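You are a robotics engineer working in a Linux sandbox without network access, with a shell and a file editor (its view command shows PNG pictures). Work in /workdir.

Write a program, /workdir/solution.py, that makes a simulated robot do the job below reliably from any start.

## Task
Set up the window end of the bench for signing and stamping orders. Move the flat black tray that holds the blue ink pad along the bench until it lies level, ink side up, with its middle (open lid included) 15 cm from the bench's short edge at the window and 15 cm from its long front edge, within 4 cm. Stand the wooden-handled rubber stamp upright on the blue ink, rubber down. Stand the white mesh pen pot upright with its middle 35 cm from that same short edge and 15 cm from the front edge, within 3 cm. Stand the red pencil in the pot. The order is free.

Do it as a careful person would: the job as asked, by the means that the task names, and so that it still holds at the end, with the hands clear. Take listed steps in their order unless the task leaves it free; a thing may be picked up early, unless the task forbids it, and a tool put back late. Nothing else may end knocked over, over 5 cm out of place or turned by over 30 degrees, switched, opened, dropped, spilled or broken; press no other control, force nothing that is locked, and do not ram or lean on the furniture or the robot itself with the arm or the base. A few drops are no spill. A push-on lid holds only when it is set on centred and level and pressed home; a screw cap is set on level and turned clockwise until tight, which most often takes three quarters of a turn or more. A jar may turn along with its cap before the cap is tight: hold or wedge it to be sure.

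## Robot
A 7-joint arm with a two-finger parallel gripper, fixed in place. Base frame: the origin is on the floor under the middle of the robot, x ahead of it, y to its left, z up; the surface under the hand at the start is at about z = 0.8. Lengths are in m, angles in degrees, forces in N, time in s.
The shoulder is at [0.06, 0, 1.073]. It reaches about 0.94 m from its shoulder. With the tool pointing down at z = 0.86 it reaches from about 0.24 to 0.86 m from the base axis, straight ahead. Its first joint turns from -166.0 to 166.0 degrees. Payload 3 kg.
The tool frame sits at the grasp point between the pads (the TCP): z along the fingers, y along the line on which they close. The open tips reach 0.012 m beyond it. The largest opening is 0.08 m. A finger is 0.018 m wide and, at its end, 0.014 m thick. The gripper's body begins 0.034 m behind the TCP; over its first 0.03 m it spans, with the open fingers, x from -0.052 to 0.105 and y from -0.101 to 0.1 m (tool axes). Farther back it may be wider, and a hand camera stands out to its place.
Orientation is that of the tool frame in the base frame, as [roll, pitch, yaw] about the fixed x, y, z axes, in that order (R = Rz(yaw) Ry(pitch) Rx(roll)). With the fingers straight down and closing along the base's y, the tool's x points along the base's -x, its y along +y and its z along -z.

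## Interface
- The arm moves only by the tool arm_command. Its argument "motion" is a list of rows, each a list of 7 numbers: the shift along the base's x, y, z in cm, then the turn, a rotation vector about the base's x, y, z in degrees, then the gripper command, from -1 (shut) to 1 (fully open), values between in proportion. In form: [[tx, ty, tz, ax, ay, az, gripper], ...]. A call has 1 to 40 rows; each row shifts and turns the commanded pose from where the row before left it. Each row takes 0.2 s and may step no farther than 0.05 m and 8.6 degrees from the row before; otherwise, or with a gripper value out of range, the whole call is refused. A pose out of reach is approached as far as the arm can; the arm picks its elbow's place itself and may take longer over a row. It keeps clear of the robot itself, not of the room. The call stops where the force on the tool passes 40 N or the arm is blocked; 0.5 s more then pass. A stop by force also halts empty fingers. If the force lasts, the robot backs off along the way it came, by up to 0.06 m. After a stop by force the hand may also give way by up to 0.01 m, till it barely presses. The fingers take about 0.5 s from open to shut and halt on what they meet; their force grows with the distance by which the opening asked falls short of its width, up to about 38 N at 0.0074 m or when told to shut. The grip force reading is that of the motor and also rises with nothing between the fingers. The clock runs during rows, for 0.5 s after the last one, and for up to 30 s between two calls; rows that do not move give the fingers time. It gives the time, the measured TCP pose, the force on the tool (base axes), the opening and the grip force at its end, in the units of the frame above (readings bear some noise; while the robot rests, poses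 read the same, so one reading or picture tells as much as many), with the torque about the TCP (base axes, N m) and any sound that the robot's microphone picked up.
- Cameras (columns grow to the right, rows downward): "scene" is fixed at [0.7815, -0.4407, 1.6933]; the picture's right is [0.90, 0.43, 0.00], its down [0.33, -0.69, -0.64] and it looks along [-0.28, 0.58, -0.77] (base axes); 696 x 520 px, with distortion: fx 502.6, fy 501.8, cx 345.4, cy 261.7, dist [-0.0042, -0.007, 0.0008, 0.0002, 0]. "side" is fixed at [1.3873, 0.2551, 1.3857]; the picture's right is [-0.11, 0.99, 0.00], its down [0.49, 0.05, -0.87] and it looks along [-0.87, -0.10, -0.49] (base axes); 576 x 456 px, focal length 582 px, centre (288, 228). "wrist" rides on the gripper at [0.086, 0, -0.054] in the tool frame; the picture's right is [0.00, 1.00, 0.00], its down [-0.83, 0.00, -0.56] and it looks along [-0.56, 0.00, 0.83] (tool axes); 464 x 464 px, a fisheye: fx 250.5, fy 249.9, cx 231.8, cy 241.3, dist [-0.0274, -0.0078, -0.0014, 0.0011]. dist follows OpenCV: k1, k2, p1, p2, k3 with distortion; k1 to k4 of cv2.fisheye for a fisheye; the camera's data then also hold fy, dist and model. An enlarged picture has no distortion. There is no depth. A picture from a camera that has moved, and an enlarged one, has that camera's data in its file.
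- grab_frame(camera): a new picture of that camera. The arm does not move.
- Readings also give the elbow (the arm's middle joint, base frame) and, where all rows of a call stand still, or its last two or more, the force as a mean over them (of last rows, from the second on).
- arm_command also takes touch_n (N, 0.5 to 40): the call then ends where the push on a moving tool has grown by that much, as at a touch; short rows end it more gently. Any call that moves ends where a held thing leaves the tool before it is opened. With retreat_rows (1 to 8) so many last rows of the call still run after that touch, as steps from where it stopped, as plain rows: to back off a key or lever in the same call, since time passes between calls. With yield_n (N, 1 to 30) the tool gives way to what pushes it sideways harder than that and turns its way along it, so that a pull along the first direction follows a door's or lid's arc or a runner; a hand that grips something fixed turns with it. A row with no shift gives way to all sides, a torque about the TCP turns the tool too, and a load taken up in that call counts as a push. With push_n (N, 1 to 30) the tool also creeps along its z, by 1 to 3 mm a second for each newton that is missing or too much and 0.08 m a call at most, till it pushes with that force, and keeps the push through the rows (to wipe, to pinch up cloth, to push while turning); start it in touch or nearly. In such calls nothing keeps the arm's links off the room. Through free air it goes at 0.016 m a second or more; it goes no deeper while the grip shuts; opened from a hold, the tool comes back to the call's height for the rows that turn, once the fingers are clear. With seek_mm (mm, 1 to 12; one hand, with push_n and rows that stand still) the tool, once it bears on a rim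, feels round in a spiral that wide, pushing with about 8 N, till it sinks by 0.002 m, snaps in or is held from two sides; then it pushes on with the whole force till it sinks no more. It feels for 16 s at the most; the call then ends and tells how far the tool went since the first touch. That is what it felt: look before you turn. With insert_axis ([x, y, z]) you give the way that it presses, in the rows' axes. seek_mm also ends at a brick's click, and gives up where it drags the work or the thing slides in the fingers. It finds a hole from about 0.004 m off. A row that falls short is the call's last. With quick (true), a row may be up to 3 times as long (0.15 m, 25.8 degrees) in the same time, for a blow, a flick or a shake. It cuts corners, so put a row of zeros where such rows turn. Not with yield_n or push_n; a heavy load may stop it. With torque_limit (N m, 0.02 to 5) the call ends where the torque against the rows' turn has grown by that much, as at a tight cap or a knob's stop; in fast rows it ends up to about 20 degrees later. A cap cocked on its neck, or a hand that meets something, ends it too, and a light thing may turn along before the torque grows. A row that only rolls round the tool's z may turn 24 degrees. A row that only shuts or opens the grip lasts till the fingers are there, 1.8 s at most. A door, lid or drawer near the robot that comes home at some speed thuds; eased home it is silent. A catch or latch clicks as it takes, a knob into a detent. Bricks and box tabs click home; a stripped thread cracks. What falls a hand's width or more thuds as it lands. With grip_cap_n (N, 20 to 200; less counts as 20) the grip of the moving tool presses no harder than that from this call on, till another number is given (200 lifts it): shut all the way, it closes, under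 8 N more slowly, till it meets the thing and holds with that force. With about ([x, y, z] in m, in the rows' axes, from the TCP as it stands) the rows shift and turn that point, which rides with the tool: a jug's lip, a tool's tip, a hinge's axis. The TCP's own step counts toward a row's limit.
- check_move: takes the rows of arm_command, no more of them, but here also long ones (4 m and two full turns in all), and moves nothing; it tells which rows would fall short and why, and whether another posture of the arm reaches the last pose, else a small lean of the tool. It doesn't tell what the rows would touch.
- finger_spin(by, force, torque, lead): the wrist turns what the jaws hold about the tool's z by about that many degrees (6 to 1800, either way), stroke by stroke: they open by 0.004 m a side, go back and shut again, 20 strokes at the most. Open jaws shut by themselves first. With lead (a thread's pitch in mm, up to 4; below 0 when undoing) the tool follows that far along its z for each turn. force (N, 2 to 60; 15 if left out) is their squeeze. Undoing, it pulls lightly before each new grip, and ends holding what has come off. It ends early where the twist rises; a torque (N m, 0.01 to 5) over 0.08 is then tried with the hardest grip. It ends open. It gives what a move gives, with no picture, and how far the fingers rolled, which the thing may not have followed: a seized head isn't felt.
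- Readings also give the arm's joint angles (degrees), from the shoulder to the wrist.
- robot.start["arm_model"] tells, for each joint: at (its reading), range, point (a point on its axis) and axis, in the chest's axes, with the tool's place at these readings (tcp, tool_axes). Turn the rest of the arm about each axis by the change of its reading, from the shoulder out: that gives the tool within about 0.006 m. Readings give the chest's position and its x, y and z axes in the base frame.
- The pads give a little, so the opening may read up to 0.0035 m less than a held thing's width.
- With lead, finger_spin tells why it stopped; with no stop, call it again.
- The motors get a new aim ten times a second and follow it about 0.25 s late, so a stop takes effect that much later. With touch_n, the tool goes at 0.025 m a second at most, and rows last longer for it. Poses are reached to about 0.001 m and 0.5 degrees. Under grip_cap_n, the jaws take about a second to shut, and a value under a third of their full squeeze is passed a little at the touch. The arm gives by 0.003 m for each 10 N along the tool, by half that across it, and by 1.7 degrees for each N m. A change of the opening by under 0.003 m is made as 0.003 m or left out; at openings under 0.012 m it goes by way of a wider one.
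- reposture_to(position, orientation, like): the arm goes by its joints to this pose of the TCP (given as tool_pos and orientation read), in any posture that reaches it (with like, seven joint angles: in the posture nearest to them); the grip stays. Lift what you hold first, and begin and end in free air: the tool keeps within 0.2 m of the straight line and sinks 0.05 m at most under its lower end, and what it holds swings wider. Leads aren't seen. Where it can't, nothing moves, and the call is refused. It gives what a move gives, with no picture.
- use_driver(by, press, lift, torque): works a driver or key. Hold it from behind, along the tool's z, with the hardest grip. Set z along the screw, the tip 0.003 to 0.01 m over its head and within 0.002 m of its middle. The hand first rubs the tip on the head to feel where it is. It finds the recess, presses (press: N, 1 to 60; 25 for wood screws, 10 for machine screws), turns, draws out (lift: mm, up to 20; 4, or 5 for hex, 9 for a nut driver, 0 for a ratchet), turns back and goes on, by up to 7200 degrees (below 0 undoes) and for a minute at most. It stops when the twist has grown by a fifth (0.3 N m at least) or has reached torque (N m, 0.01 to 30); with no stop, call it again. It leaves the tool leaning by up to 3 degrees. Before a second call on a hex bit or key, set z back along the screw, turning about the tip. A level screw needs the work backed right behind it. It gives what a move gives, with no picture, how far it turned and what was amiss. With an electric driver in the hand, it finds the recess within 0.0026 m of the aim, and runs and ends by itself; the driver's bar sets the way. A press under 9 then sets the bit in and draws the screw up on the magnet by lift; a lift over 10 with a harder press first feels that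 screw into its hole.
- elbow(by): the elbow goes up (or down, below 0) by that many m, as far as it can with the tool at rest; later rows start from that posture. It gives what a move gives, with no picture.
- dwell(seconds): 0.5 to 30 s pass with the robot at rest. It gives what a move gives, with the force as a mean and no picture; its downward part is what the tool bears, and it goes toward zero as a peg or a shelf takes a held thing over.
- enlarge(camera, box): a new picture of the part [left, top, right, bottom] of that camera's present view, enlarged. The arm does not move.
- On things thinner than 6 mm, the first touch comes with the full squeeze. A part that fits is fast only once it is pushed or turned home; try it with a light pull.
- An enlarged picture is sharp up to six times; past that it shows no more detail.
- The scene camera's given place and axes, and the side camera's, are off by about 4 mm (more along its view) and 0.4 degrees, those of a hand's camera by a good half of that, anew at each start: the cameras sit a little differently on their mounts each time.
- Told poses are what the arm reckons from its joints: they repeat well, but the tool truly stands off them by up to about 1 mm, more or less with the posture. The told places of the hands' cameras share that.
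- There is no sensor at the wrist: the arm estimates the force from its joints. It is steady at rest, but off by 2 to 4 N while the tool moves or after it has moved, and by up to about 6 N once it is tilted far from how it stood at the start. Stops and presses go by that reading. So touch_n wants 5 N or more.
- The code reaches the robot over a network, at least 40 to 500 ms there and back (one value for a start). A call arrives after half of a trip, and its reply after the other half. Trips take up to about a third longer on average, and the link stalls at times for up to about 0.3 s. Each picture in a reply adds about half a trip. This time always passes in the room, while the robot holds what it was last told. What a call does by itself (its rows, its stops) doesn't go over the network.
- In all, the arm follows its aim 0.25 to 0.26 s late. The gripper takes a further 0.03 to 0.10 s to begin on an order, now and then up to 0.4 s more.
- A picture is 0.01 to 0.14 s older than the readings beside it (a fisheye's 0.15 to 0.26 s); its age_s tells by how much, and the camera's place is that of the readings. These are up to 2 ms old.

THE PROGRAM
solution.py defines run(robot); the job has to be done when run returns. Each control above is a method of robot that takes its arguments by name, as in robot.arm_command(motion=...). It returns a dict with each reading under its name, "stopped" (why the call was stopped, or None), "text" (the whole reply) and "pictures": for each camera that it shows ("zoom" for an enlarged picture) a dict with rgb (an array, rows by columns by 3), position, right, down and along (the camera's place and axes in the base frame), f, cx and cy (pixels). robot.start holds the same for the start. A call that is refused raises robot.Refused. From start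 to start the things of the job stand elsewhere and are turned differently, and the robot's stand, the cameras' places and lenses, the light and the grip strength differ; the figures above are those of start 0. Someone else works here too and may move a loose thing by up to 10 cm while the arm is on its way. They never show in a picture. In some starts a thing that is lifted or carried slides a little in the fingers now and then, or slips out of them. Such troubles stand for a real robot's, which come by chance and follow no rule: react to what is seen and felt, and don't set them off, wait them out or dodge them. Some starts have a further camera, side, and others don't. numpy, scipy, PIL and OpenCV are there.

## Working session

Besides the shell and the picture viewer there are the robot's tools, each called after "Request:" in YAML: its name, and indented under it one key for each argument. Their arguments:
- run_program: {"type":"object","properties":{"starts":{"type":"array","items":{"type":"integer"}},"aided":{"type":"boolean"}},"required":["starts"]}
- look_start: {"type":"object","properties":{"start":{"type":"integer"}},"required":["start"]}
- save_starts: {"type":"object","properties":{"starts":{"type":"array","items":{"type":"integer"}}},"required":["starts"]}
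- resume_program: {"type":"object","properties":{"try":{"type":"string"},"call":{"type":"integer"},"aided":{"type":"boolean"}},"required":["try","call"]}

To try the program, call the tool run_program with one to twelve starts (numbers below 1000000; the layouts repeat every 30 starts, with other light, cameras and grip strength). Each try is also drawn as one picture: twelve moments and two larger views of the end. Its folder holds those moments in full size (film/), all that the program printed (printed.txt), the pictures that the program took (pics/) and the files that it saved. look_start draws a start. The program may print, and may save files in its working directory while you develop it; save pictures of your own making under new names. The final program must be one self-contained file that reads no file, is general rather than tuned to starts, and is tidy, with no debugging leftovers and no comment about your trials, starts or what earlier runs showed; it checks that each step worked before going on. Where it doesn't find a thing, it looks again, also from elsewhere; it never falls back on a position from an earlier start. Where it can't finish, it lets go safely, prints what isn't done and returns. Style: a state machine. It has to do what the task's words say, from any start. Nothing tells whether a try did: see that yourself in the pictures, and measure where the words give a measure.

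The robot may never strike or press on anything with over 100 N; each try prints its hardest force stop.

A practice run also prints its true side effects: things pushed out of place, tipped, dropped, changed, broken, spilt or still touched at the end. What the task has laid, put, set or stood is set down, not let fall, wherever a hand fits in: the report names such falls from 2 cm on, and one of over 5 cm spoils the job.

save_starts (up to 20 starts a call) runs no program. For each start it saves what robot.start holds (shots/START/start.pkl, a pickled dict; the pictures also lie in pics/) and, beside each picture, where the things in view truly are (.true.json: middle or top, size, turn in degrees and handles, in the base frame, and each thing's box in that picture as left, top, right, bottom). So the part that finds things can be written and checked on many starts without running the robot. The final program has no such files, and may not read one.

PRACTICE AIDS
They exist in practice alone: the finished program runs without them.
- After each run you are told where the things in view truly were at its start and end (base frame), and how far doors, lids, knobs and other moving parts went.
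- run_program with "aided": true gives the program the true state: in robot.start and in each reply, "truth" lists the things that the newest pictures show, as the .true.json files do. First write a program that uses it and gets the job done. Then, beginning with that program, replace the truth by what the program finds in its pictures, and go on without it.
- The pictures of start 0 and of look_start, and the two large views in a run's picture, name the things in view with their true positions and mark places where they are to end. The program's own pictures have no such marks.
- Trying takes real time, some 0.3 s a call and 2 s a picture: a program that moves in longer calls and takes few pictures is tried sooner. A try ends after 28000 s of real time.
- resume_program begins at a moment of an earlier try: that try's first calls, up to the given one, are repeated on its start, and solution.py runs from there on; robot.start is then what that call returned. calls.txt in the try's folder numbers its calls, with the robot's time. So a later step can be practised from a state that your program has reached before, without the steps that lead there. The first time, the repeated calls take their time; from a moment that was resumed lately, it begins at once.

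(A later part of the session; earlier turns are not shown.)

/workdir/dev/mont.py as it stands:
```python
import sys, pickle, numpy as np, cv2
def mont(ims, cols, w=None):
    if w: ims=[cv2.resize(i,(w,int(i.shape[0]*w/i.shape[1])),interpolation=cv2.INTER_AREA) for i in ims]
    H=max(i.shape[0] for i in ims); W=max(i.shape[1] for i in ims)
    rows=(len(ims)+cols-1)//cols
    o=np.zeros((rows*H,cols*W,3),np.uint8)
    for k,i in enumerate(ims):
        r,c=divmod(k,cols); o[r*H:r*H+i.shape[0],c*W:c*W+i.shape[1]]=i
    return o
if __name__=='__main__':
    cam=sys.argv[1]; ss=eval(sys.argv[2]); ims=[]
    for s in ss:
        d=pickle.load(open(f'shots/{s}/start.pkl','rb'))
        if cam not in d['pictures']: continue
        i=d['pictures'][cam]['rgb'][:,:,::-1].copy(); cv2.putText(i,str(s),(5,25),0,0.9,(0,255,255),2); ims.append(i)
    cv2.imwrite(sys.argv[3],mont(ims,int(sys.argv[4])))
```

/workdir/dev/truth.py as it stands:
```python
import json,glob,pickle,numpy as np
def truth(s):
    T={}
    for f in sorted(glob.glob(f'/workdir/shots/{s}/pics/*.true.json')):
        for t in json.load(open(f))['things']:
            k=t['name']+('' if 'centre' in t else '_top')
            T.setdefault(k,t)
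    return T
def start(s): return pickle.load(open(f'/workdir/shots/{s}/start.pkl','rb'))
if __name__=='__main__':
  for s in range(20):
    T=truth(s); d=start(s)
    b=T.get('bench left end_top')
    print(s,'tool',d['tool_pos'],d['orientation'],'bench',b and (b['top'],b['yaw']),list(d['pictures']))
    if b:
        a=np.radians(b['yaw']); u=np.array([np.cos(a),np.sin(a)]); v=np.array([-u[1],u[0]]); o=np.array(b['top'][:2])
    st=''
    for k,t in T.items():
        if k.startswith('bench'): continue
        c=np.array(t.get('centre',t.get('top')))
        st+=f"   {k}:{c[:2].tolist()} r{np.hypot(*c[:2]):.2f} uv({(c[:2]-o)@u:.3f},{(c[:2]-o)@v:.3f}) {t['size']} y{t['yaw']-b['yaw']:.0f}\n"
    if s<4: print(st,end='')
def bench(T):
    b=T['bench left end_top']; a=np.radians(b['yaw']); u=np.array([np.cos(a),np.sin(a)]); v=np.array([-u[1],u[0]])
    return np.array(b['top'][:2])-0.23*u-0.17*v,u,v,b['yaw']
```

View /workdir/dev/m1.png

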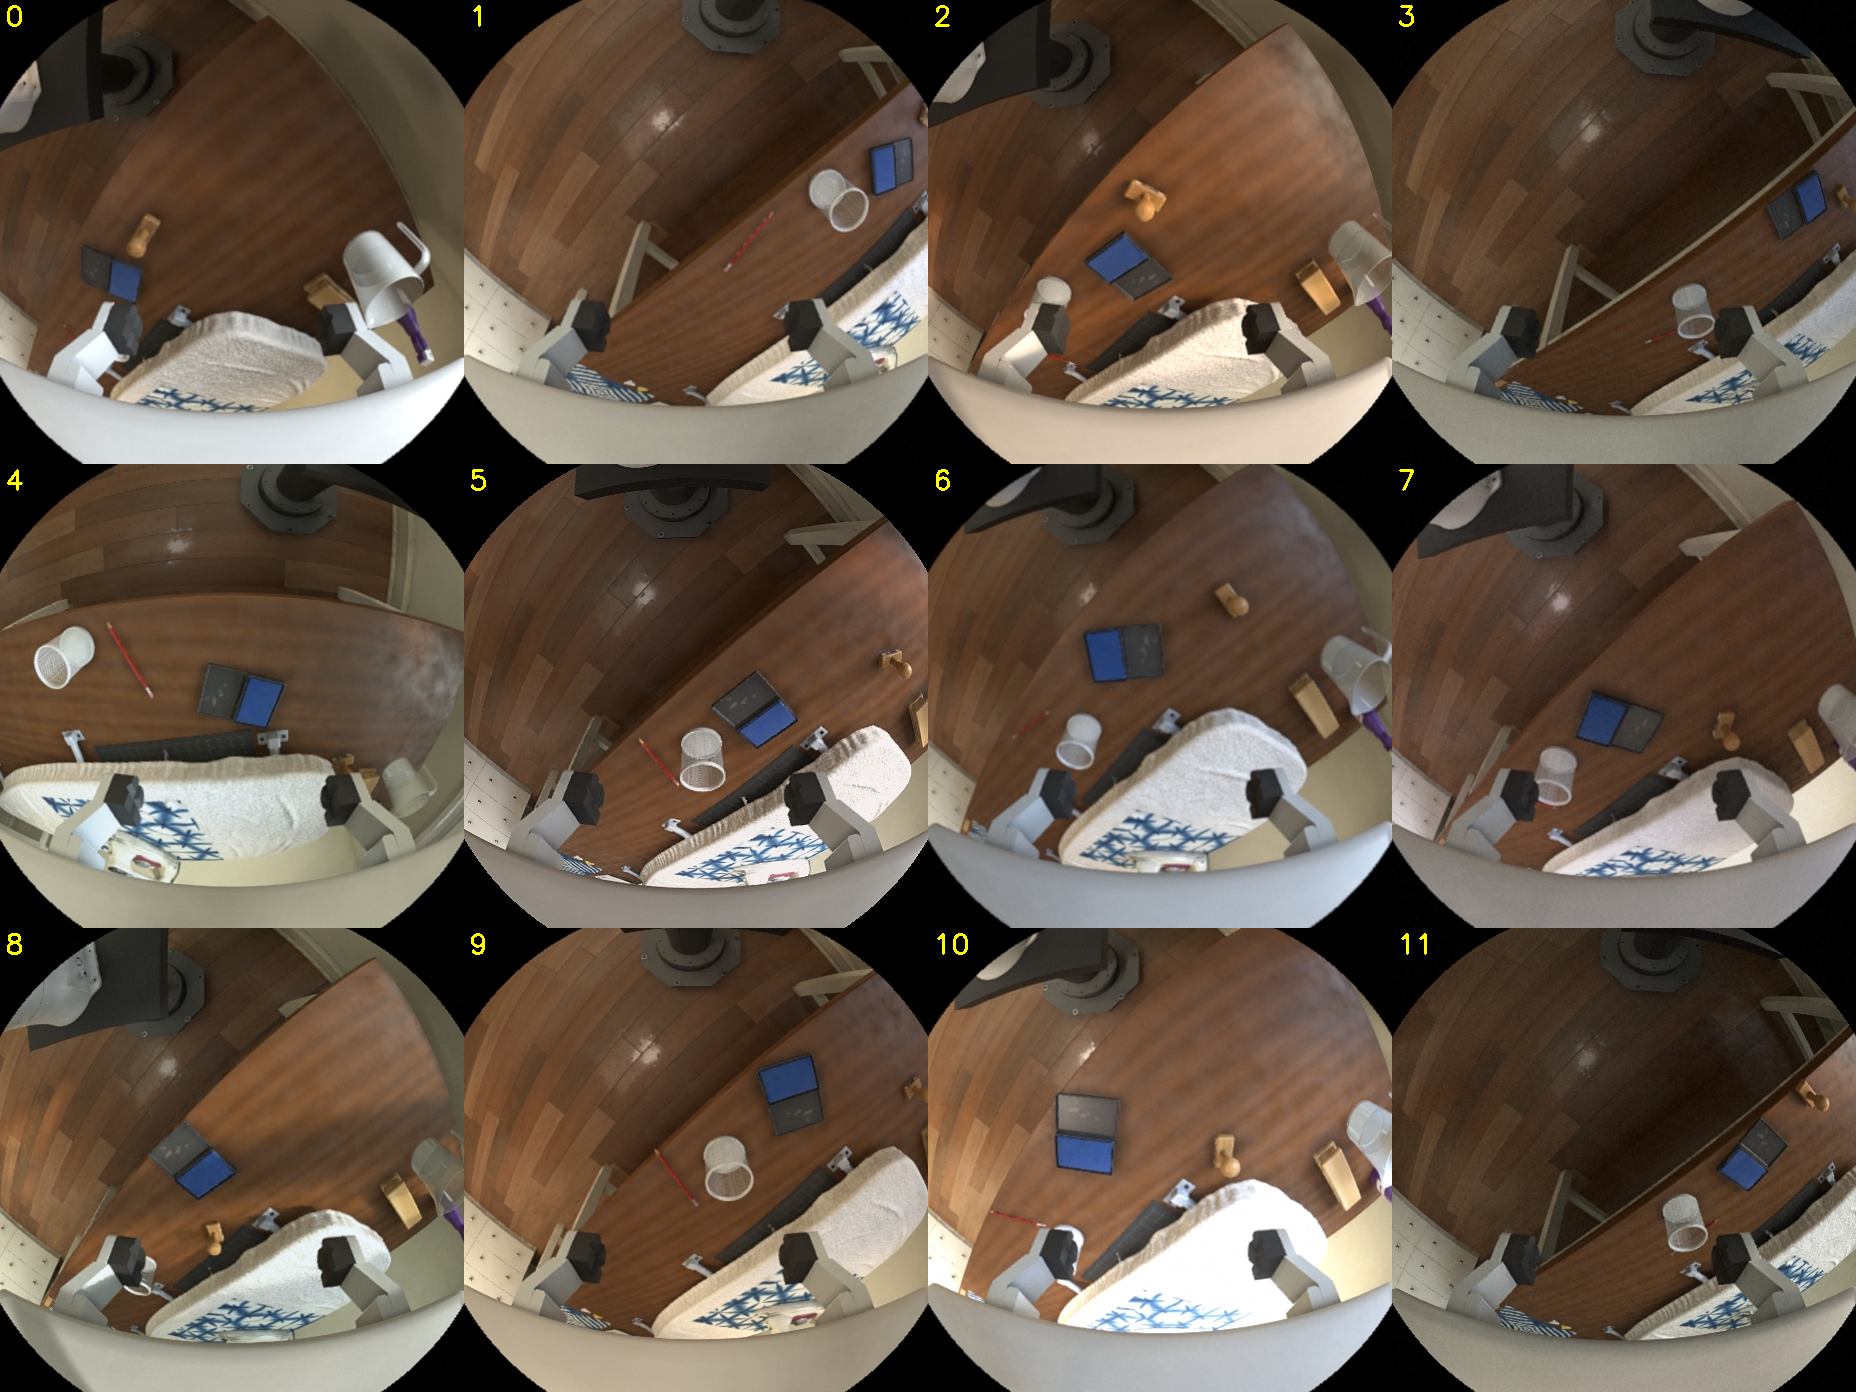

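```bash
cd /workdir; cat > dev/base.py <<'E'
import numpy as np, pickle, time
from scipy.spatial.transform import Rotation as Rot
def R_of(r): return Rot.from_euler('xyz', r['orientation'], degrees=True).as_matrix()
def down(yaw):
    # tool x axis heading = yaw (deg), z down
    a=np.radians(yaw); x=np.array([np.cos(a),np.sin(a),0]); z=np.array([0,0,-1.]); return np.column_stack([x,np.cross(z,x),z])
class Arm:
    def __init__(s,robot): s.r=robot; s.last=robot.start; s.g=1.0; s.log=[]
    @property
    def p(s): return np.array(s.last['tool_pos'])
    @property
    def R(s): return R_of(s.last)
    def rows(s,p,R,step=0.04,ang=7.5):
        d=np.array(p)-s.p; w=Rot.from_matrix(R@s.R.T).as_rotvec(degrees=True)
        n=max(1,int(np.ceil(max(np.linalg.norm(d)/step,np.linalg.norm(w)/ang))))
        return [[*(d/n*100),*(w/n),s.g]]*n
    def go(s,p,R=None,step=0.04,**kw):
        R=s.R if R is None else R
        rows=[[float(x) for x in r] for r in s.rows(p,R,step)]
        for i in range(0,len(rows),40):
            s.last=s.r.arm_command(motion=rows[i:i+40],**kw)
            if s.last['stopped']: break
        print('go',np.round(p,4),'->',s.last['tool_pos'],s.last['orientation'],s.last['stopped'],s.last['wrist_force'],s.last['joint angles'],list(s.last['pictures']),'t',s.last['t'])
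        return s.last
    def grip(s,g,**kw):
        s.g=g; s.last=s.r.arm_command(motion=[[0,0,0,0,0,0,g]],**kw); print('grip',g,s.last['finger_gap'],s.last['finger_force'],s.last['wrist_force']); return s.last
    def snap(s,name,cam='wrist',box=None):
        r=s.r.enlarge(camera=cam,box=box) if box else s.r.grab_frame(camera=cam)
        s.log.append((name,r)); return r
    def save(s): pickle.dump(s.log,open('log.pkl','wb'))
def things(r):
    return {t['name']+('' if 'centre' in t else '_top'):t for t in r['truth']}
E
cat dev/base.py > solution.py; cat >> solution.py <<'E'
def run(robot):
    a=Arm(robot); T=things(robot.start)
    print(list(T)); 
    pad=np.array(T['ink pad']['centre'])
    r=a.go([pad[0],pad[1],1.05],down(200)); print(r['text']); print(list(r))
    r=a.snap('w'); print(r['text'])
    r=a.snap('z',box=[132,100,332,300]); print(r['text']); print({k:(v if k!='rgb' else v.shape) for k,v in r['pictures']['zoom'].items()})
    r=a.snap('z2',box=[0,0,464,464]); print({k:(v if k!='rgb' else v.shape) for k,v in r['pictures']['zoom'].items()})
    a.go([pad[0]-0.05,pad[1]-0.05,0.93],down(225))
    a.snap('w2'); a.snap('z3',box=[132,120,332,320])
    a.snap('s1','scene',[300,190,420,320])
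    a.snap('s2','side',[250,180,410,340])
    r=robot.check_move(motion=[[40,-20,-5,0,0,0,1],[10,0,0,0,0,0,1]]); print(r)
    a.save()
E
```

```text
(no output)
```

Request:
run_program:
  starts: [0]
  aided: true

```text
start 0: the program ran to its end; ended at 8 s after 10 calls; force stops 0; side effects: none; picture: runs/002_start0/film.png
truly, at the start (base frame, m): ink pad middle [0.475, 0.217, 0.808], turned 157.0 degrees; bench left end top [0.29, 0.488, 0.8], turned -45.0 degrees; rubber stamp middle [0.362, 0.327, 0.839], turned 142.0 degrees; ink pad top [0.49, 0.25, 0.814], turned 157.0 degrees; pen pot middle [0.653, 0.19, 0.849], turned -35.0 degrees; pencil middle [0.787, -0.062, 0.804], turned 171.0 degrees; measuring jug middle [0.403, 0.757, 0.872], turned 155.0 degrees
truly, at the end (base frame, m): ink pad middle [0.475, 0.217, 0.808], turned 157.0 degrees; bench left end top [0.29, 0.488, 0.8], turned -45.0 degrees; rubber stamp middle [0.362, 0.327, 0.839], turned 142.0 degrees; ink pad top [0.49, 0.25, 0.814], turned 157.0 degrees; pen pot middle [0.653, 0.19, 0.849], turned -35.0 degrees; pencil middle [0.787, -0.062, 0.804], turned 171.0 degrees
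t: 2.9
tool_pos: [0.475, 0.2173, 1.0496]
orientation: [180.0, -0.1, -159.8]
wrist_force: [0.3, 0.1, 0.1]
ft_torque: [-0.01, 0.03, -0.06]
finger_gap: 0.0801
finger_force: 0.1
joint angles: [55.5, -13.5, -26.8, 135.4, -7.2, 57.1, 13.0]
elbow: [0.0888, -0.023, 1.3971]
joints allow a turn about the tool's z of: [110.0, -260.0]
chest position: [0.0001, 0.0001, 1.073]
chest axes: [[1.0, -0.0001, 0.0], [0.0001, 1.0, 0.0], [0.0, 0.0, 1.0]]
['stopped', 'text', 't', 'tool_pos', 'orientation', 'wrist_force', 'ft_torque', 'finger_gap', 'finger_force', 'joint angles', 'elbow', "joints allow a turn about the tool's z of", 'chest position', 'chest axes', 'truth', 'pictures']
taken
1.89 times; it has an f, cx and cy of its own
{'position': array([0.3953, 0.1875, 1.1054]), 'right': array([-3.432e-01,  9.392e-01,  4.000e-04]), 'down': array([0.7778, 0.2839, 0.5608]), 'along': array([ 0.5267,  0.1928, -0.828 ]), 'f': 474.5, 'cx': 231.3, 'cy': 335.6, 'age_s': 0.255, 'rgb': (464, 464, 3)}
{'position': array([0.3953, 0.1875, 1.1054]), 'right': array([-3.432e-01,  9.392e-01,  5.000e-04]), 'down': array([0.7778, 0.2839, 0.5608]), 'along': array([ 0.5266,  0.1928, -0.828 ]), 'f': 108.2, 'cx': 231.8, 'cy': 231.8, 'age_s': 0.224, 'rgb': (464, 464, 3)}
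go [0.425 0.167 0.93 ] -> [0.4248, 0.1667, 0.9304] [-179.9, 0.0, -134.9] None [-0.6, 1.0, 1.1] [54.4, -12.9, -31.4, 154.8, -11.3, 36.7, -12.3] [] t 6.0
{'stopped': None, 'text': 'would fall short: row 2 (row 2: the arm is stretched; short by 0.058 m and 0.0 degrees; no clear posture reaches the last pose from here)', 'would fall short': 'row 2 (row 2: the arm is stretched; short by 0.058 m and 0.0 degrees; no clear posture reaches the last pose from here)', 'truth': [{'name': 'ink pad', 'centre': [0.475, 0.217, 0.808], 'size': [0.11, 0.144, 0.016], 'yaw': 157.0, 'tilt': 0, 'foot_top_z': [0.8, 0.816]}, {'name': 'bench left end', 'top': [0.29, 0.488, 0.8], 'size': [0.4, 0.28], 'yaw': -45.0}, {'name': 'rubber stamp', 'centre': [0.362, 0.327, 0.839], 'size': [0.062, 0.032, 0.078], 'yaw': 142.0, 'tilt': 0, 'foot_top_z': [0.8, 0.878], 'handles': [[0.362, 0.327, 0.861]]}, {'name': 'ink pad', 'top': [0.49, 0.25, 0.814], 'size': [0.096, 0.058], 'yaw': 157.0}, {'name': 'pen pot', 'centre': [0.653, 0.19, 0.849], 'size': [0.08, 0.08, 0.098], 'yaw': -35.0, 'tilt': 0, 'foot_top_z': [0.8, 0.898]}, {'name': 'pencil', 'centre': [0.787, -0.062, 0.804], 'size': [0.172, 0.008, 0.008], 'yaw': 171.0, 'tilt': 0, 'foot_top_z': [0.8, 0.808]}], 'pictures': {}}
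```

```bash
cd /workdir; ls -R runs/002_start0 | head -60; cat runs/002_start0/calls.txt; cat runs/002_start0/printed.txt | head -20
cat > dev/showlog.py <<'E'
import sys,pickle,cv2,numpy as np
sys.path.insert(0,'/workdir/dev')
from mont import mont
L=pickle.load(open(sys.argv[1],'rb')); ims=[]
sel=sys.argv[4].split(',') if len(sys.argv)>4 else None
for n,r in L:
    if sel and n not in sel: continue
    for c,p in r['pictures'].items():
        i=p['rgb'][:,:,::-1].copy(); cv2.putText(i,n,(5,20),0,0.7,(0,255,255),2); ims.append(i)
cv2.imwrite(sys.argv[2],mont(ims,int(sys.argv[3])))
E
python3 dev/showlog.py runs/002_start0/log.pkl dev/m1.png 3
```

```text
runs/002_start0:
calls.txt
film
film.png
log.pkl
pics
printed.txt
solution.py

runs/002_start0/film:
00_0s.png
01_0s.png
02_0s.png
03_6s.png
04_6s.png
05_6s.png
06_6s.png
07_6s.png
08_6s.png
09_8s.png
10_8s.png
11_8s.png

runs/002_start0/pics:
000_scene.json
000_scene.png
000_side.json
000_side.png
000_wrist.json
000_wrist.png
002_wrist.json
002_wrist.png
003_zoom.json
003_zoom.png
004_zoom.json
004_zoom.png
007_wrist.json
007_wrist.png
008_zoom.json
008_zoom.png
009_zoom.json
009_zoom.png
010_zoom.json
010_zoom.png
1 2.9 s arm_command
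2 3.2 s grab_frame
3 3.7 s enlarge
4 4.2 s enlarge
5 6.0 s arm_command
6 6.3 s grab_frame
7 6.8 s enlarge
8 7.3 s enlarge
9 7.8 s enlarge
10 8.3 s check_move
['ink pad', 'bench left end_top', 'rubber stamp', 'ink pad_top', 'pen pot', 'pencil', 'measuring jug']
go [0.475 0.217 1.05 ] -> [0.475, 0.2173, 1.0496] [180.0, -0.1, -159.8] None [0.3, 0.1, 0.1] [55.5, -13.5, -26.8, 135.4, -7.2, 57.1, 13.0] [] t 2.9
t: 2.9
tool_pos: [0.475, 0.2173, 1.0496]
orientation: [180.0, -0.1, -159.8]
wrist_force: [0.3, 0.1, 0.1]
ft_torque: [-0.01, 0.03, -0.06]
finger_gap: 0.0801
finger_force: 0.1
joint angles: [55.5, -13.5, -26.8, 135.4, -7.2, 57.1, 13.0]
elbow: [0.0888, -0.023, 1.3971]
joints allow a turn about the tool's z of: [110.0, -260.0]
chest position: [0.0001, 0.0001, 1.073]
chest axes: [[1.0, -0.0001, 0.0], [0.0001, 1.0, 0.0], [0.0, 0.0, 1.0]]
['stopped', 'text', 't', 'tool_pos', 'orientation', 'wrist_force', 'ft_torque', 'finger_gap', 'finger_force', 'joint angles', 'elbow', "joints allow a turn about the tool's z of", 'chest position', 'chest axes', 'truth', 'pictures']
taken
1.89 times; it has an f, cx and cy of its own
{'position': array([0.3953, 0.1875, 1.1054]), 'right': array([-3.432e-01,  9.392e-01,  4.000e-04]), 'down': array([0.7778, 0.2839, 0.5608]), 'along': array([ 0.5267,  0.1928, -0.828 ]), 'f': 474.5, 'cx': 231.3, 'cy': 335.6, 'age_s': 0.255, 'rgb': (464, 464, 3)}
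{'position': array([0.3953, 0.1875, 1.1054]), 'right': array([-3.432e-01,  9.392e-01,  5.000e-04]), 'down': array([0.7778, 0.2839, 0.5608]), 'along': array([ 0.5266,  0.1928, -0.828 ]), 'f': 108.2, 'cx': 231.8, 'cy': 231.8, 'age_s': 0.224, 'rgb': (464, 464, 3)}
go [0.425 0.167 0.93 ] -> [0.4248, 0.1667, 0.9304] [-179.9, 0.0, -134.9] None [-0.6, 1.0, 1.1] [54.4, -12.9, -31.4, 154.8, -11.3, 36.7, -12.3] [] t 6.0
```

View /workdir/dev/m1.png

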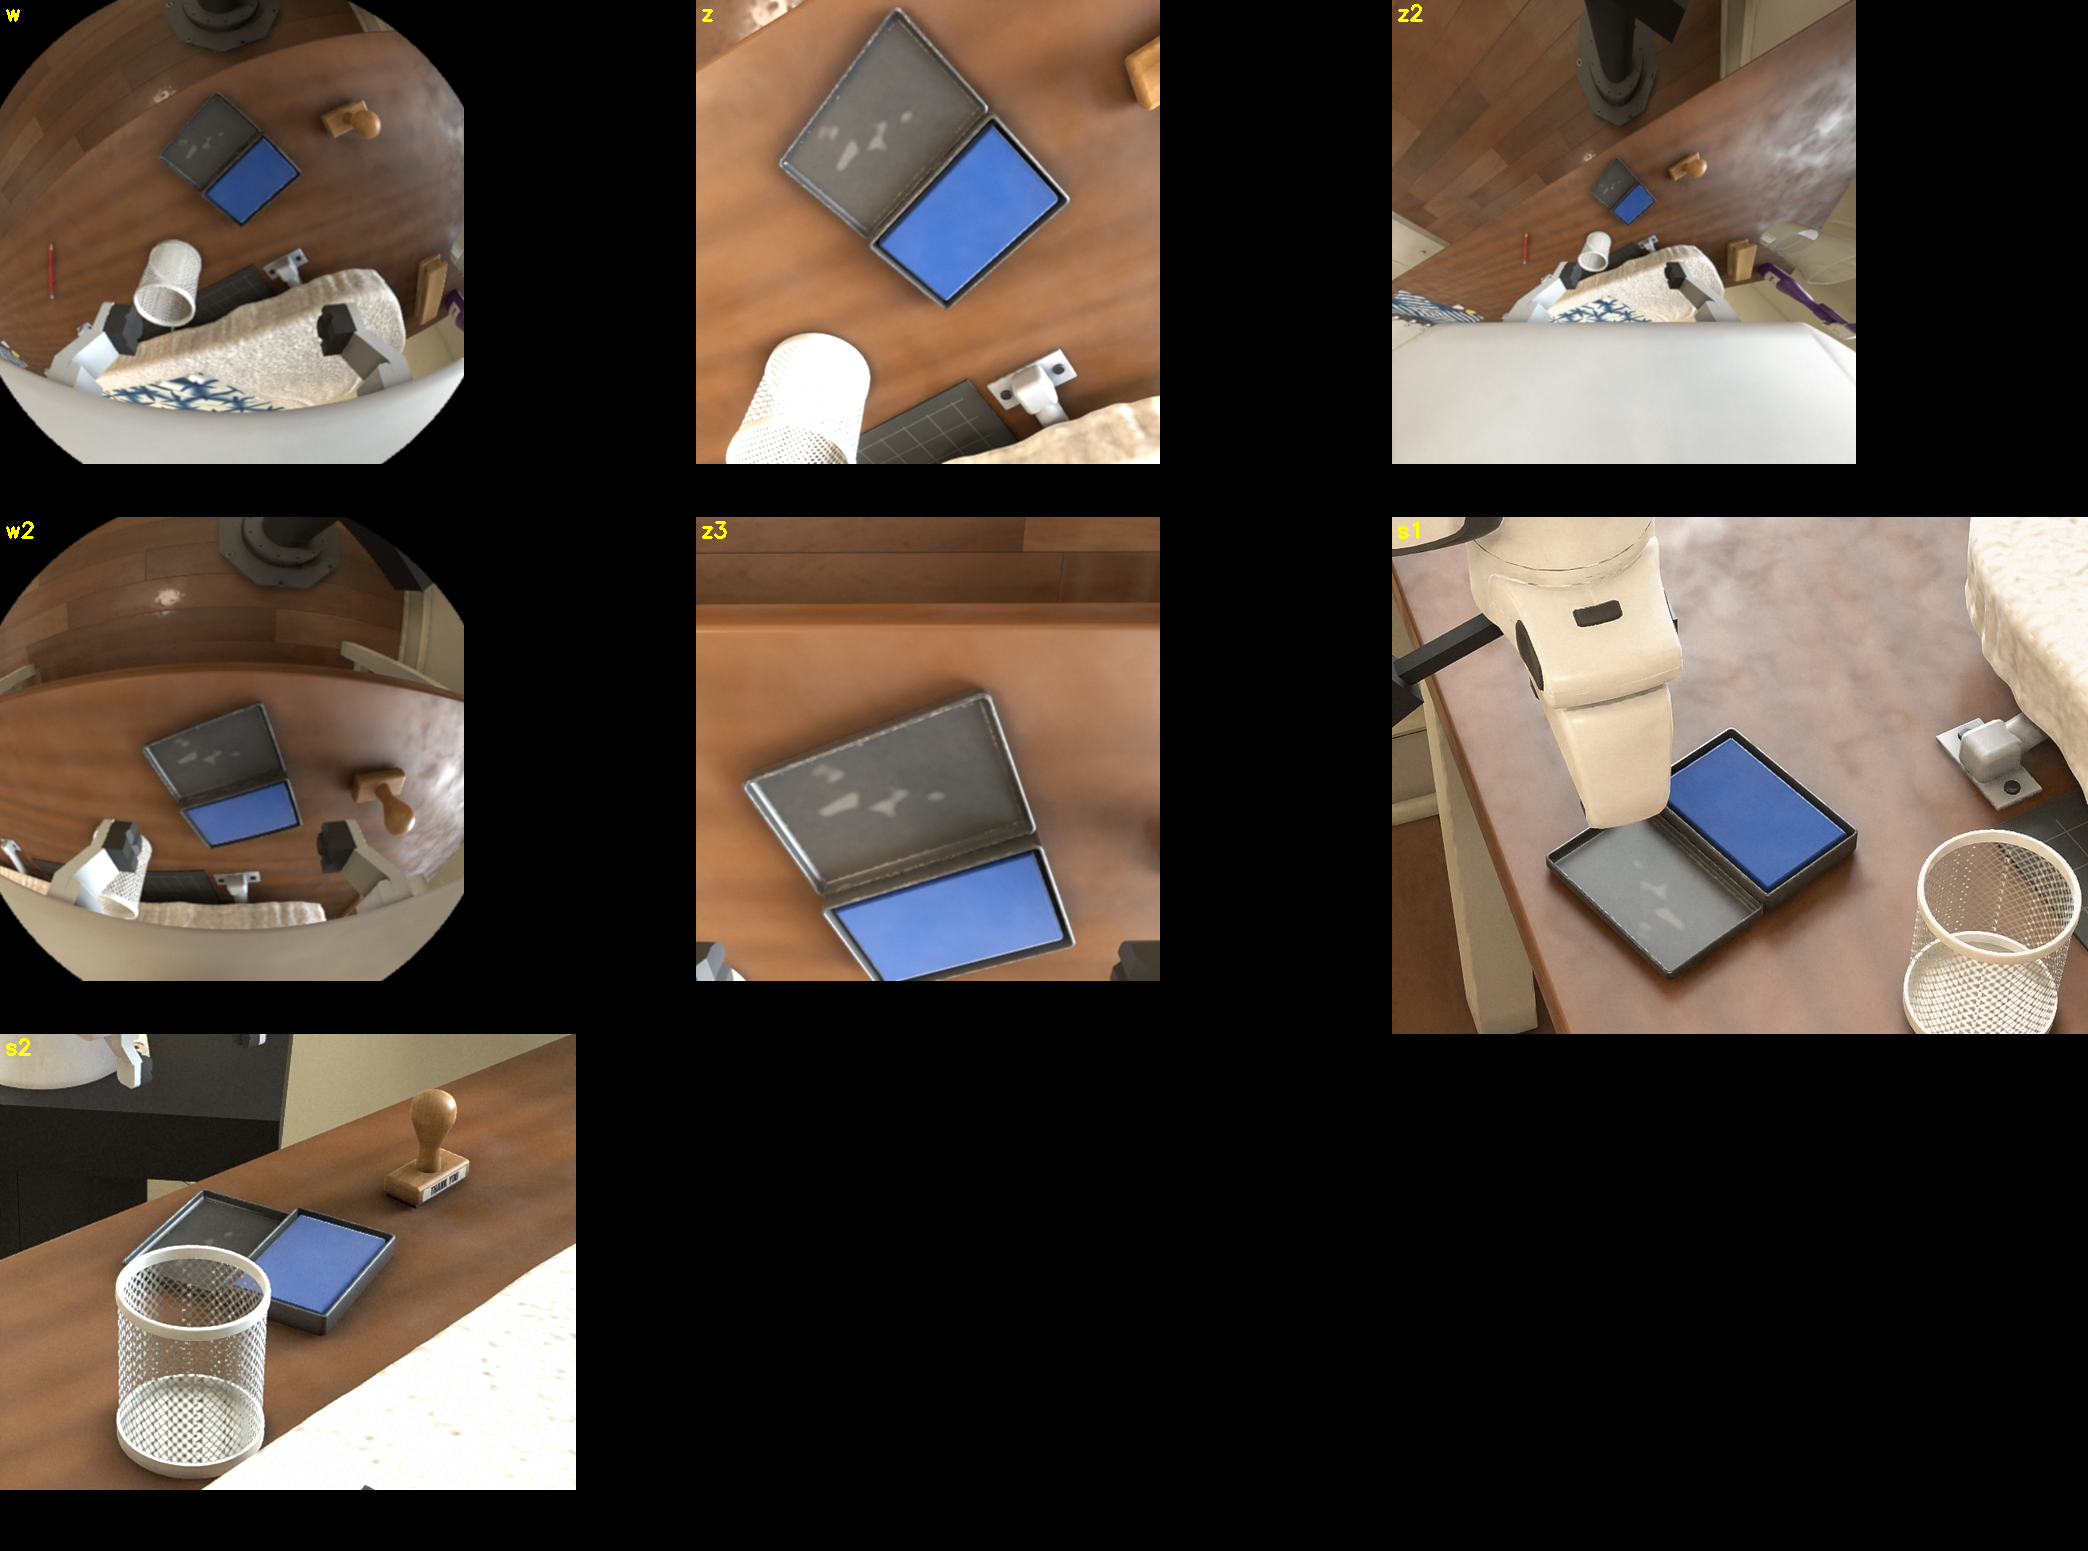

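```bash
cd /workdir; cat > dev/cam.py <<'E'
import numpy as np, cv2
class View:
    def __init__(s,p):
        s.rgb=p['rgb']; s.c=np.array(p['position'],float)
        A=np.array([p['right'],p['down'],p['along']],float); u,_,vt=np.linalg.svd(A); s.A=u@vt
        s.f=np.array([p['f'],p.get('fy',p['f'])]); s.pp=np.array([p['cx'],p['cy']]); s.k=np.array(p.get('dist',np.zeros(5)),float); s.fish=p.get('model')=='fisheye'
    def project(s,P):
        q=(np.asarray(P,float)-s.c)@s.A.T; x,y,z=q[...,0],q[...,1],q[...,2]; k=s.k
        if s.fish:
            r=np.hypot(x,y)+1e-12; th=np.arctan2(r,z); t2=th*th
            g=th*(1+t2*(k[0]+t2*(k[1]+t2*(k[2]+t2*k[3]))))/r; a,b=x*g,y*g; ok=th<1.12
        else:
            zz=np.maximum(z,1e-6); a,b=x/zz,y/zz; r2=np.minimum(a*a+b*b,4); g=1+r2*(k[0]+r2*(k[1]+r2*k[4]))
            a,b=a*g+2*k[2]*a*b+k[3]*(r2+2*a*a),b*g+k[2]*(r2+2*b*b)+2*k[3]*a*b; ok=(z>0.01)
        uv=np.stack([a*s.f[0]+s.pp[0],b*s.f[1]+s.pp[1]],-1)
        h,w=s.rgb.shape[:2]
        return uv, ok&(uv[...,0]>=0)&(uv[...,0]<=w-1)&(uv[...,1]>=0)&(uv[...,1]<=h-1)
    def sample(s,P,img=None):
        uv,ok=s.project(P); uv=np.where(ok[...,None],uv,-10).astype(np.float32)
        return cv2.remap(s.rgb if img is None else img,uv[...,0],uv[...,1],cv2.INTER_LINEAR),ok
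E
cat > dev/ortho.py <<'E'
import sys; sys.path.insert(0,'dev')
from truth import *; from cam import *; from mont import mont
def grid(o,u,v,z,res=0.002,s0=-0.1,s1=1.3,t0=-0.1,t1=0.8):
    S,T=np.meshgrid(np.arange(s0,s1,res),np.arange(t1,t0,-res))
    return np.concatenate([o+S[...,None]*u+T[...,None]*v,np.full(S.shape+(1,),z)],-1)
def lines(i,res=0.002,s0=-0.1,t1=0.8):
    for s in np.arange(0,1.3,0.1): cv2.line(i,(int(round((s-s0)/res)),0),(int(round((s-s0)/res)),i.shape[0]),(0,255,0),1)
    for t in np.arange(0,0.8,0.1): cv2.line(i,(0,int(round((t1-t)/res))),(i.shape[1],int(round((t1-t)/res))),(0,255,0),1)
if __name__=='__main__':
  ims=[]
  for z in [0.8,0.90,0.92]:
    for s in [2,13,14]:
        T=truth(s); o,u,v,y=bench(T); V=View(start(s)['pictures']['scene'])
        i=V.sample(grid(o,u,v,z))[0][:,:,::-1].copy(); j=i.copy(); lines(j); ims.append(cv2.addWeighted(i,.7,j,.3,0))
  cv2.imwrite('dev/m1.png',mont(ims,3))
E
python3 dev/ortho.py
```

```text
(no output)
```

View /workdir/dev/m1.png

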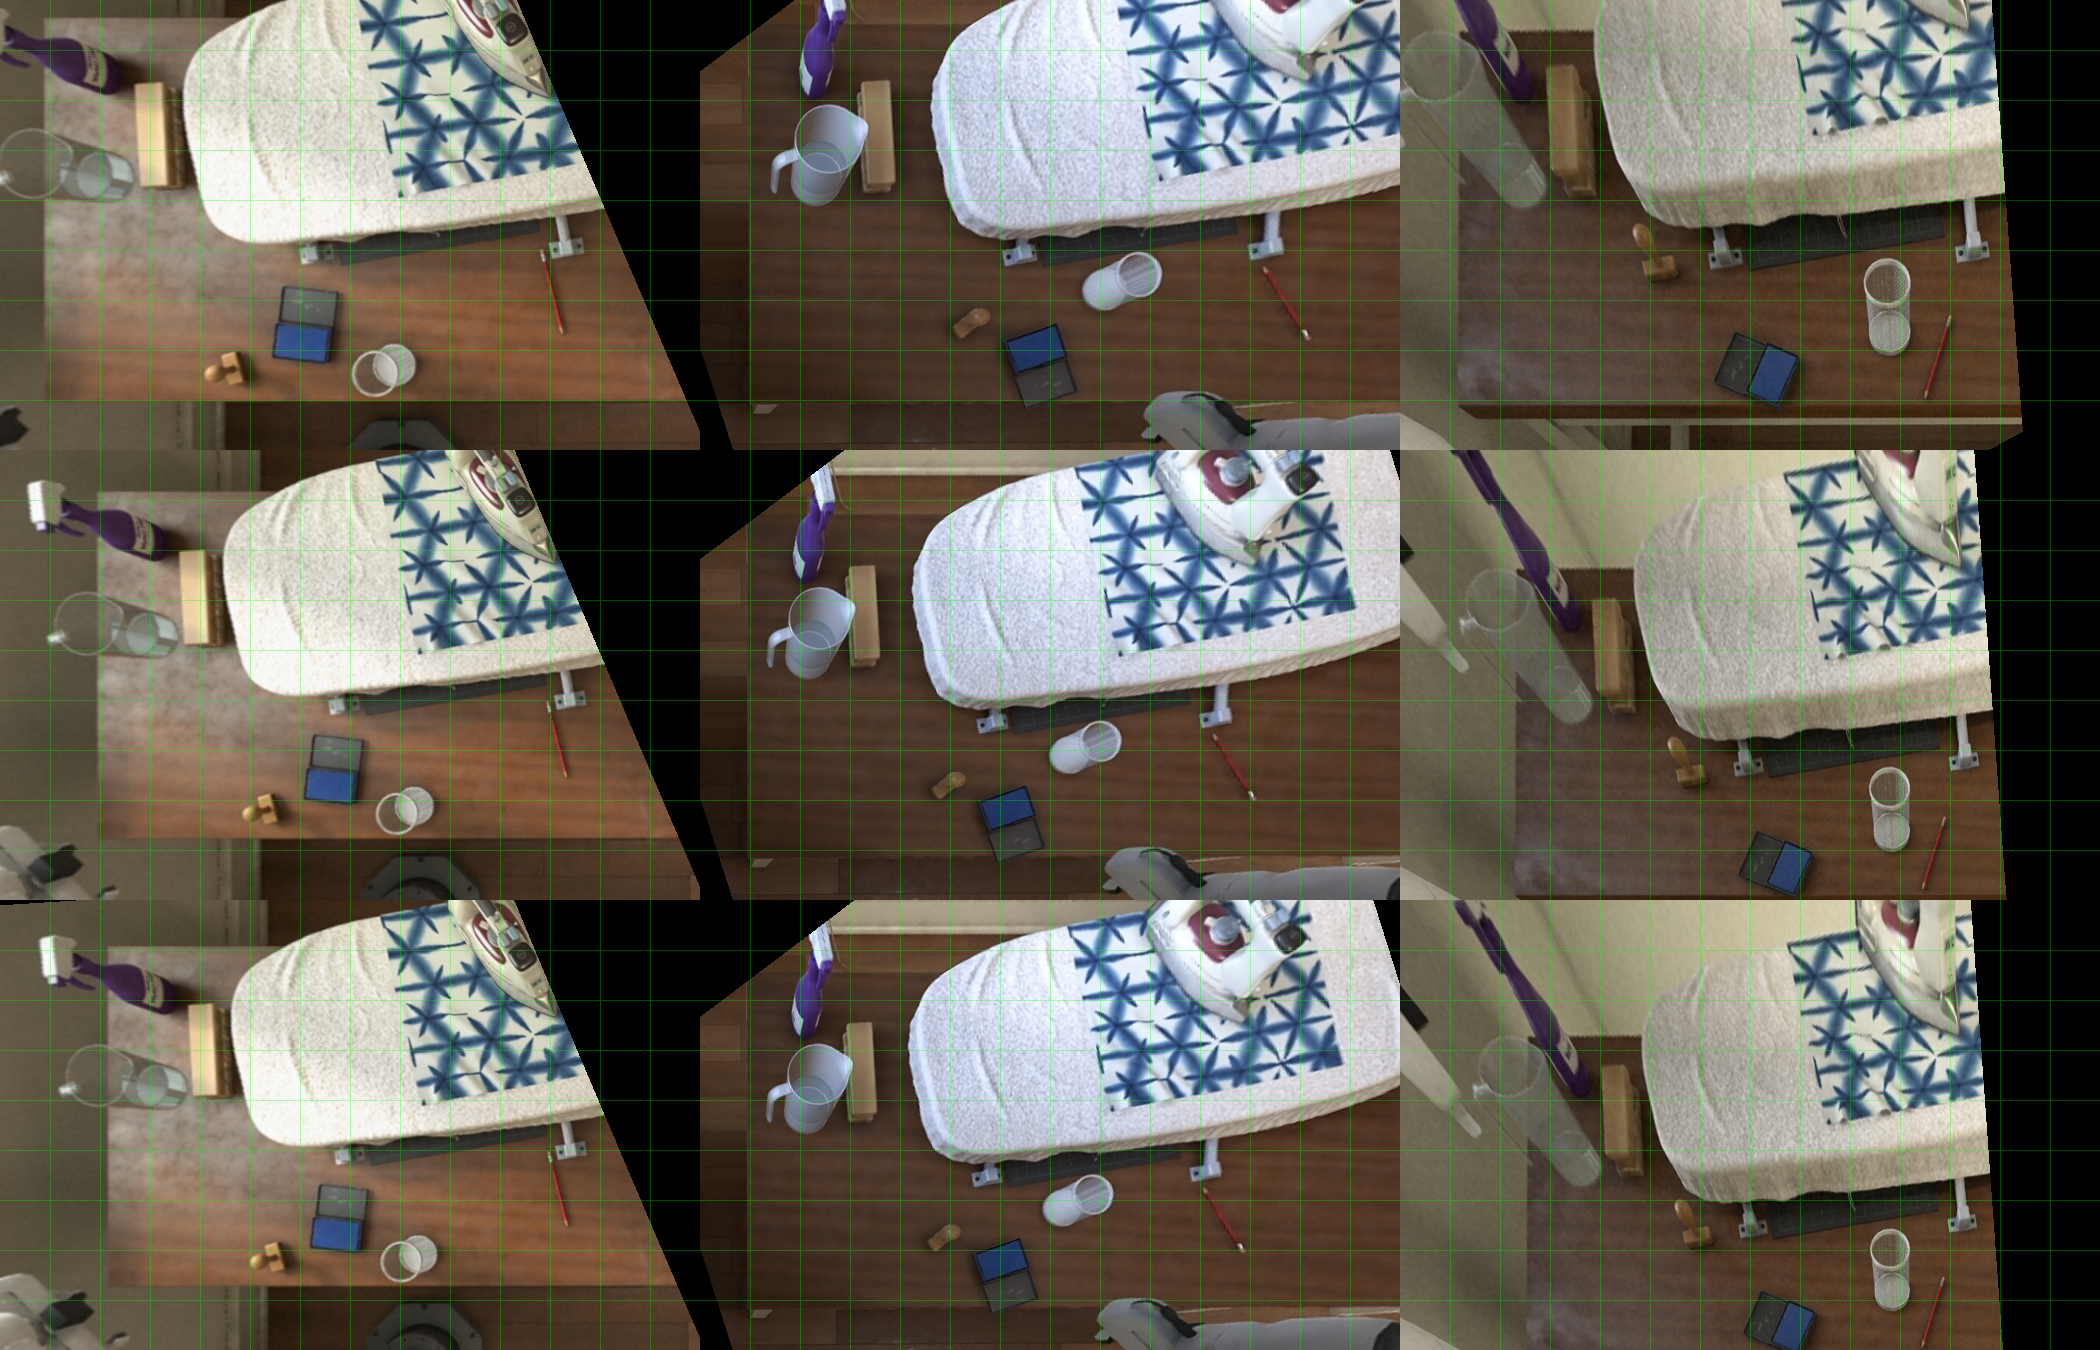

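```bash
cd /workdir; cat dev/base.py dev/cam.py > solution.py; cat >> solution.py <<'E'
def zoom_at(a,name,cam,P,half):
    V=View(a.r.start['pictures'][cam]); uv,_=V.project(np.array(P)); d=np.linalg.norm(np.array(P)-V.c); h=half/d*V.f[0]
    H,W=V.rgb.shape[:2]
    b=[int(max(0,uv[0]-h)),int(max(0,uv[1]-h)),int(min(W,uv[0]+h)),int(min(H,uv[1]+h))]
    r=a.snap(name,cam,b); r['tool']=(a.p,a.R,a.last['joint angles']); return r
def run(robot):
    a=Arm(robot); T=things(robot.start)
    C=np.array(robot.start['pictures']['side']['position'])
    P=np.array([0.5,0.1,1.0]); M=P+[0,0,0.06]
    y=(C-M)/np.linalg.norm(C-M); x=np.cross(y,[0,0,-1.]); x/=np.linalg.norm(x); z=np.cross(x,y)
    a.go(P,down(180))
    R=np.column_stack([-x,-y,z])
    a.go(P,R); zoom_at(a,'prof','side',P-0.1*z,0.18); zoom_at(a,'prof2','side',P-0.03*z,0.1)
    R=np.column_stack([-y,x,z]); a.go(P,R); zoom_at(a,'front','side',P-0.1*z,0.18); zoom_at(a,'front2','side',P-0.03*z,0.11)
    a.grip(-1); zoom_at(a,'front3','side',P-0.01*z,0.05)
    for n in ['rubber stamp','pen pot','pencil','ink pad']:
        zoom_at(a,n,'side',T[n]['centre'],0.05 if n=='rubber stamp' else 0.08)
    pad=np.array(T['ink pad']['centre']); ink=np.array(T['ink pad_top']['top']); e=(ink-pad)[:2]; e/=np.linalg.norm(e); e=np.append(e,0)
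    yaw=T['ink pad']['yaw']
    a.go([*(pad-0.04*e)[:2],0.93],down(yaw))
    for name,off in [('lid floor',-0.04),('lid rim',-0.071),('bench',-0.095),('hinge',0.0)]:
        q=pad+off*e
        a.go([q[0],q[1],0.845]); a.r.dwell(seconds=0.5)
        r=a.go([q[0],q[1],0.803],step=0.003,touch_n=5); print(name,r['text'])
        a.go([q[0],q[1],0.845])
    a.save()
E
```

```text
(no output)
```

Request:
run_program:
  starts: [0]
  aided: true

```text
start 0: the program ran to its end; ended at 45 s after 30 calls; force stops 0; side effects: none; picture: runs/003_start0/film.png
truly, at the start (base frame, m): ink pad middle [0.475, 0.217, 0.808], turned 157.0 degrees; bench left end top [0.29, 0.488, 0.8], turned -45.0 degrees; rubber stamp middle [0.362, 0.327, 0.839], turned 142.0 degrees; ink pad top [0.49, 0.25, 0.814], turned 157.0 degrees; pen pot middle [0.653, 0.19, 0.849], turned -35.0 degrees; pencil middle [0.787, -0.062, 0.804], turned 171.0 degrees; measuring jug middle [0.403, 0.757, 0.872], turned 155.0 degrees
truly, at the end (base frame, m): ink pad middle [0.476, 0.217, 0.808], turned 157.0 degrees; bench left end top [0.29, 0.488, 0.8], turned -45.0 degrees; rubber stamp middle [0.362, 0.327, 0.839], turned 142.0 degrees; ink pad top [0.49, 0.25, 0.814], turned 157.0 degrees; pen pot middle [0.653, 0.19, 0.849], turned -35.0 degrees; pencil middle [0.787, -0.062, 0.804], turned 171.0 degrees; cutting mat middle [0.86, 0.303, 0.801], turned -35.0 degrees
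go [0.4456 0.1524 0.845 ] -> [0.4453, 0.1524, 0.8449] [-179.9, 0.0, 156.7] None [0.2, -0.1, 1.4] [45.9, 5.7, -23.0, 153.5, 5.9, 21.4, 40.7] [] t 31.7
go [0.4357 0.1305 0.845 ] -> [0.4357, 0.1305, 0.8446] [180.0, 0.0, 156.6] None [-1.4, 0.5, 2.1] [44.4, 3.6, -24.4, 156.6, 4.3, 20.2, 39.4] [] t 32.7
go [0.4357 0.1305 0.803 ] -> [0.4354, 0.1306, 0.8126] [-179.9, 0.0, 156.6] stopped in row 13: the force on the tool changed by as much as was asked; the commanded pose now lies on the row's line, as far along as the tool got [0.4, -1.7, -0.2] [42.1, 10.4, -19.9, 155.7, 13.4, 15.1, 32.9] [] t 37.5
bench t: 37.5
tool_pos: [0.4354, 0.1306, 0.8126]
orientation: [-179.9, 0.0, 156.6]
wrist_force: [0.4, -1.7, -0.2]
ft_torque: [0.15, 0.1, -0.04]
finger_gap: 0.0
finger_force: 19.4
joint angles: [42.1, 10.4, -19.9, 155.7, 13.4, 15.1, 32.9]
elbow: [0.178, 0.068, 1.3699]
joints allow a turn about the tool's z of: [120.0, -300.0]
chest position: [0.0001, 0.0001, 1.073]
chest axes: [[1.0, 0.0, 0.0], [0.0, 1.0, 0.0], [0.0, 0.0, 1.0]]
stopped in row 13: the force on the tool changed by as much as was asked; the commanded pose now lies on the row's line, as far along as the tool got
go [0.4357 0.1305 0.845 ] -> [0.4357, 0.1296, 0.8444] [-179.9, 0.0, 156.7] None [0.9, -1.8, 2.7] [44.6, 3.6, -24.7, 156.6, 4.0, 20.3, 39.6] [] t 38.5
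go [0.475 0.217 0.845] -> [0.475, 0.2179, 0.8454] [-179.7, -0.1, 156.6] None [-1.5, -0.9, 0.8] [47.8, 12.4, -18.8, 143.2, 8.9, 25.6, 44.7] [] t 39.9
go [0.475 0.217 0.803] -> [0.4754, 0.2164, 0.8287] [-179.9, 0.0, 156.6] stopped in row 8: the force on the tool changed by as much as was asked; the commanded pose now lies on the row's line, as far along as the tool got [-1.4, -1.1, 1.4] [46.6, 15.1, -17.3, 143.0, 11.3, 23.1, 42.8] [] t 43.7
hinge t: 43.7
tool_pos: [0.4754, 0.2164, 0.8287]
orientation: [-179.9, 0.0, 156.6]
wrist_force: [-1.4, -1.1, 1.4]
ft_torque: [0.12, -0.15, 0.02]
finger_gap: 0.0
finger_force: 19.0
joint angles: [46.6, 15.1, -17.3, 143.0, 11.3, 23.1, 42.8]
elbow: [0.1871, 0.098, 1.3578]
joints allow a turn about the tool's z of: [110.0, -300.0]
chest position: [0.0001, 0.0001, 1.073]
chest axes: [[1.0, 0.0, 0.0], [0.0, 1.0, 0.0], [0.0, 0.0, 1.0]]
stopped in row 8: the force on the tool changed by as much as was asked; the commanded pose now lies on the row's line, as far along as the tool got
go [0.475 0.217 0.845] -> [0.4744, 0.2176, 0.844] [-179.9, 0.0, 156.7] None [-0.5, 0.8, 2.1] [47.5, 12.4, -18.4, 143.4, 9.1, 25.2, 44.5] [] t 44.8
```

```bash
cd /workdir; grep -n "^go\|^grip" runs/003_start0/printed.txt | cut -c1-200 | head -14; python3 dev/showlog.py runs/003_start0/log.pkl dev/m1.png 3
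```

```text
1:go [0.5 0.1 1. ] -> [0.5002, 0.1001, 1.0005] [179.8, 0.0, -179.9] None [-1.1, -0.7, 2.4] [48.6, -13.5, -35.6, 142.2, -10.1, 49.4, 20.3] [] t 3.3
2:go [0.5 0.1 1. ] -> [0.5004, 0.1006, 1.0002] [-160.0, 0.1, -79.7] None [-0.6, -0.9, 1.0] [55.8, -24.0, -47.1, 154.1, -38.6, 27.1, -59.8] [] t 7.0
3:go [0.5 0.1 1. ] -> [0.5007, 0.1, 1.0007] [179.9, 19.8, -170.6] None [-0.7, -2.0, 2.2] [38.8, -19.5, -28.8, 155.3, -23.6, 23.6, 20.5] [] t 11.4
4:grip -1 0.0 19.7 [-0.8, -2.2, 2.0]
5:go [0.4584 0.1806 0.93  ] -> [0.4575, 0.1811, 0.9302] [-179.9, 0.1, 156.5] None [-0.4, 0.2, 2.6] [44.0, -5.7, -19.8, 148.6, -3.4, 36.8, 50.5] [] t 18.4
6:go [0.4584 0.1806 0.845 ] -> [0.459, 0.1805, 0.8446] [-179.9, -0.1, 156.6] None [-0.9, -1.3, 2.0] [43.4, 8.6, -17.9, 149.2, 6.7, 22.9, 42.9] [] t 19.8
7:go [0.4584 0.1806 0.803 ] -> [0.4589, 0.1802, 0.8165] [-179.9, 0.0, 156.6] stopped in row 11: the force on the tool changed by as much as was asked; the commanded pose now lies on the row's line, as
21:go [0.4584 0.1806 0.845 ] -> [0.4585, 0.1804, 0.8445] [-179.9, 0.0, 156.6] None [-0.5, -0.2, -0.1] [47.4, 8.7, -21.6, 149.2, 8.0, 22.9, 42.0] [] t 25.3
22:go [0.4456 0.1524 0.845 ] -> [0.4451, 0.1524, 0.8451] [180.0, 0.0, 156.7] None [-1.9, 0.8, 1.0] [45.9, 5.6, -23.1, 153.6, 6.1, 21.3, 40.6] [] t 26.4
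23:go [0.4456 0.1524 0.803 ] -> [0.4459, 0.1525, 0.8213] [-179.9, 0.0, 156.6] stopped in row 11: the force on the tool changed by as much as was asked; the commanded pose now lies on the row's line, a
37:go [0.4456 0.1524 0.845 ] -> [0.4453, 0.1524, 0.8449] [-179.9, 0.0, 156.7] None [0.2, -0.1, 1.4] [45.9, 5.7, -23.0, 153.5, 5.9, 21.4, 40.7] [] t 31.7
38:go [0.4357 0.1305 0.845 ] -> [0.4357, 0.1305, 0.8446] [180.0, 0.0, 156.6] None [-1.4, 0.5, 2.1] [44.4, 3.6, -24.4, 156.6, 4.3, 20.2, 39.4] [] t 32.7
39:go [0.4357 0.1305 0.803 ] -> [0.4354, 0.1306, 0.8126] [-179.9, 0.0, 156.6] stopped in row 13: the force on the tool changed by as much as was asked; the commanded pose now lies on the row's line, a
53:go [0.4357 0.1305 0.845 ] -> [0.4357, 0.1296, 0.8444] [-179.9, 0.0, 156.7] None [0.9, -1.8, 2.7] [44.6, 3.6, -24.7, 156.6, 4.0, 20.3, 39.6] [] t 38.5
```

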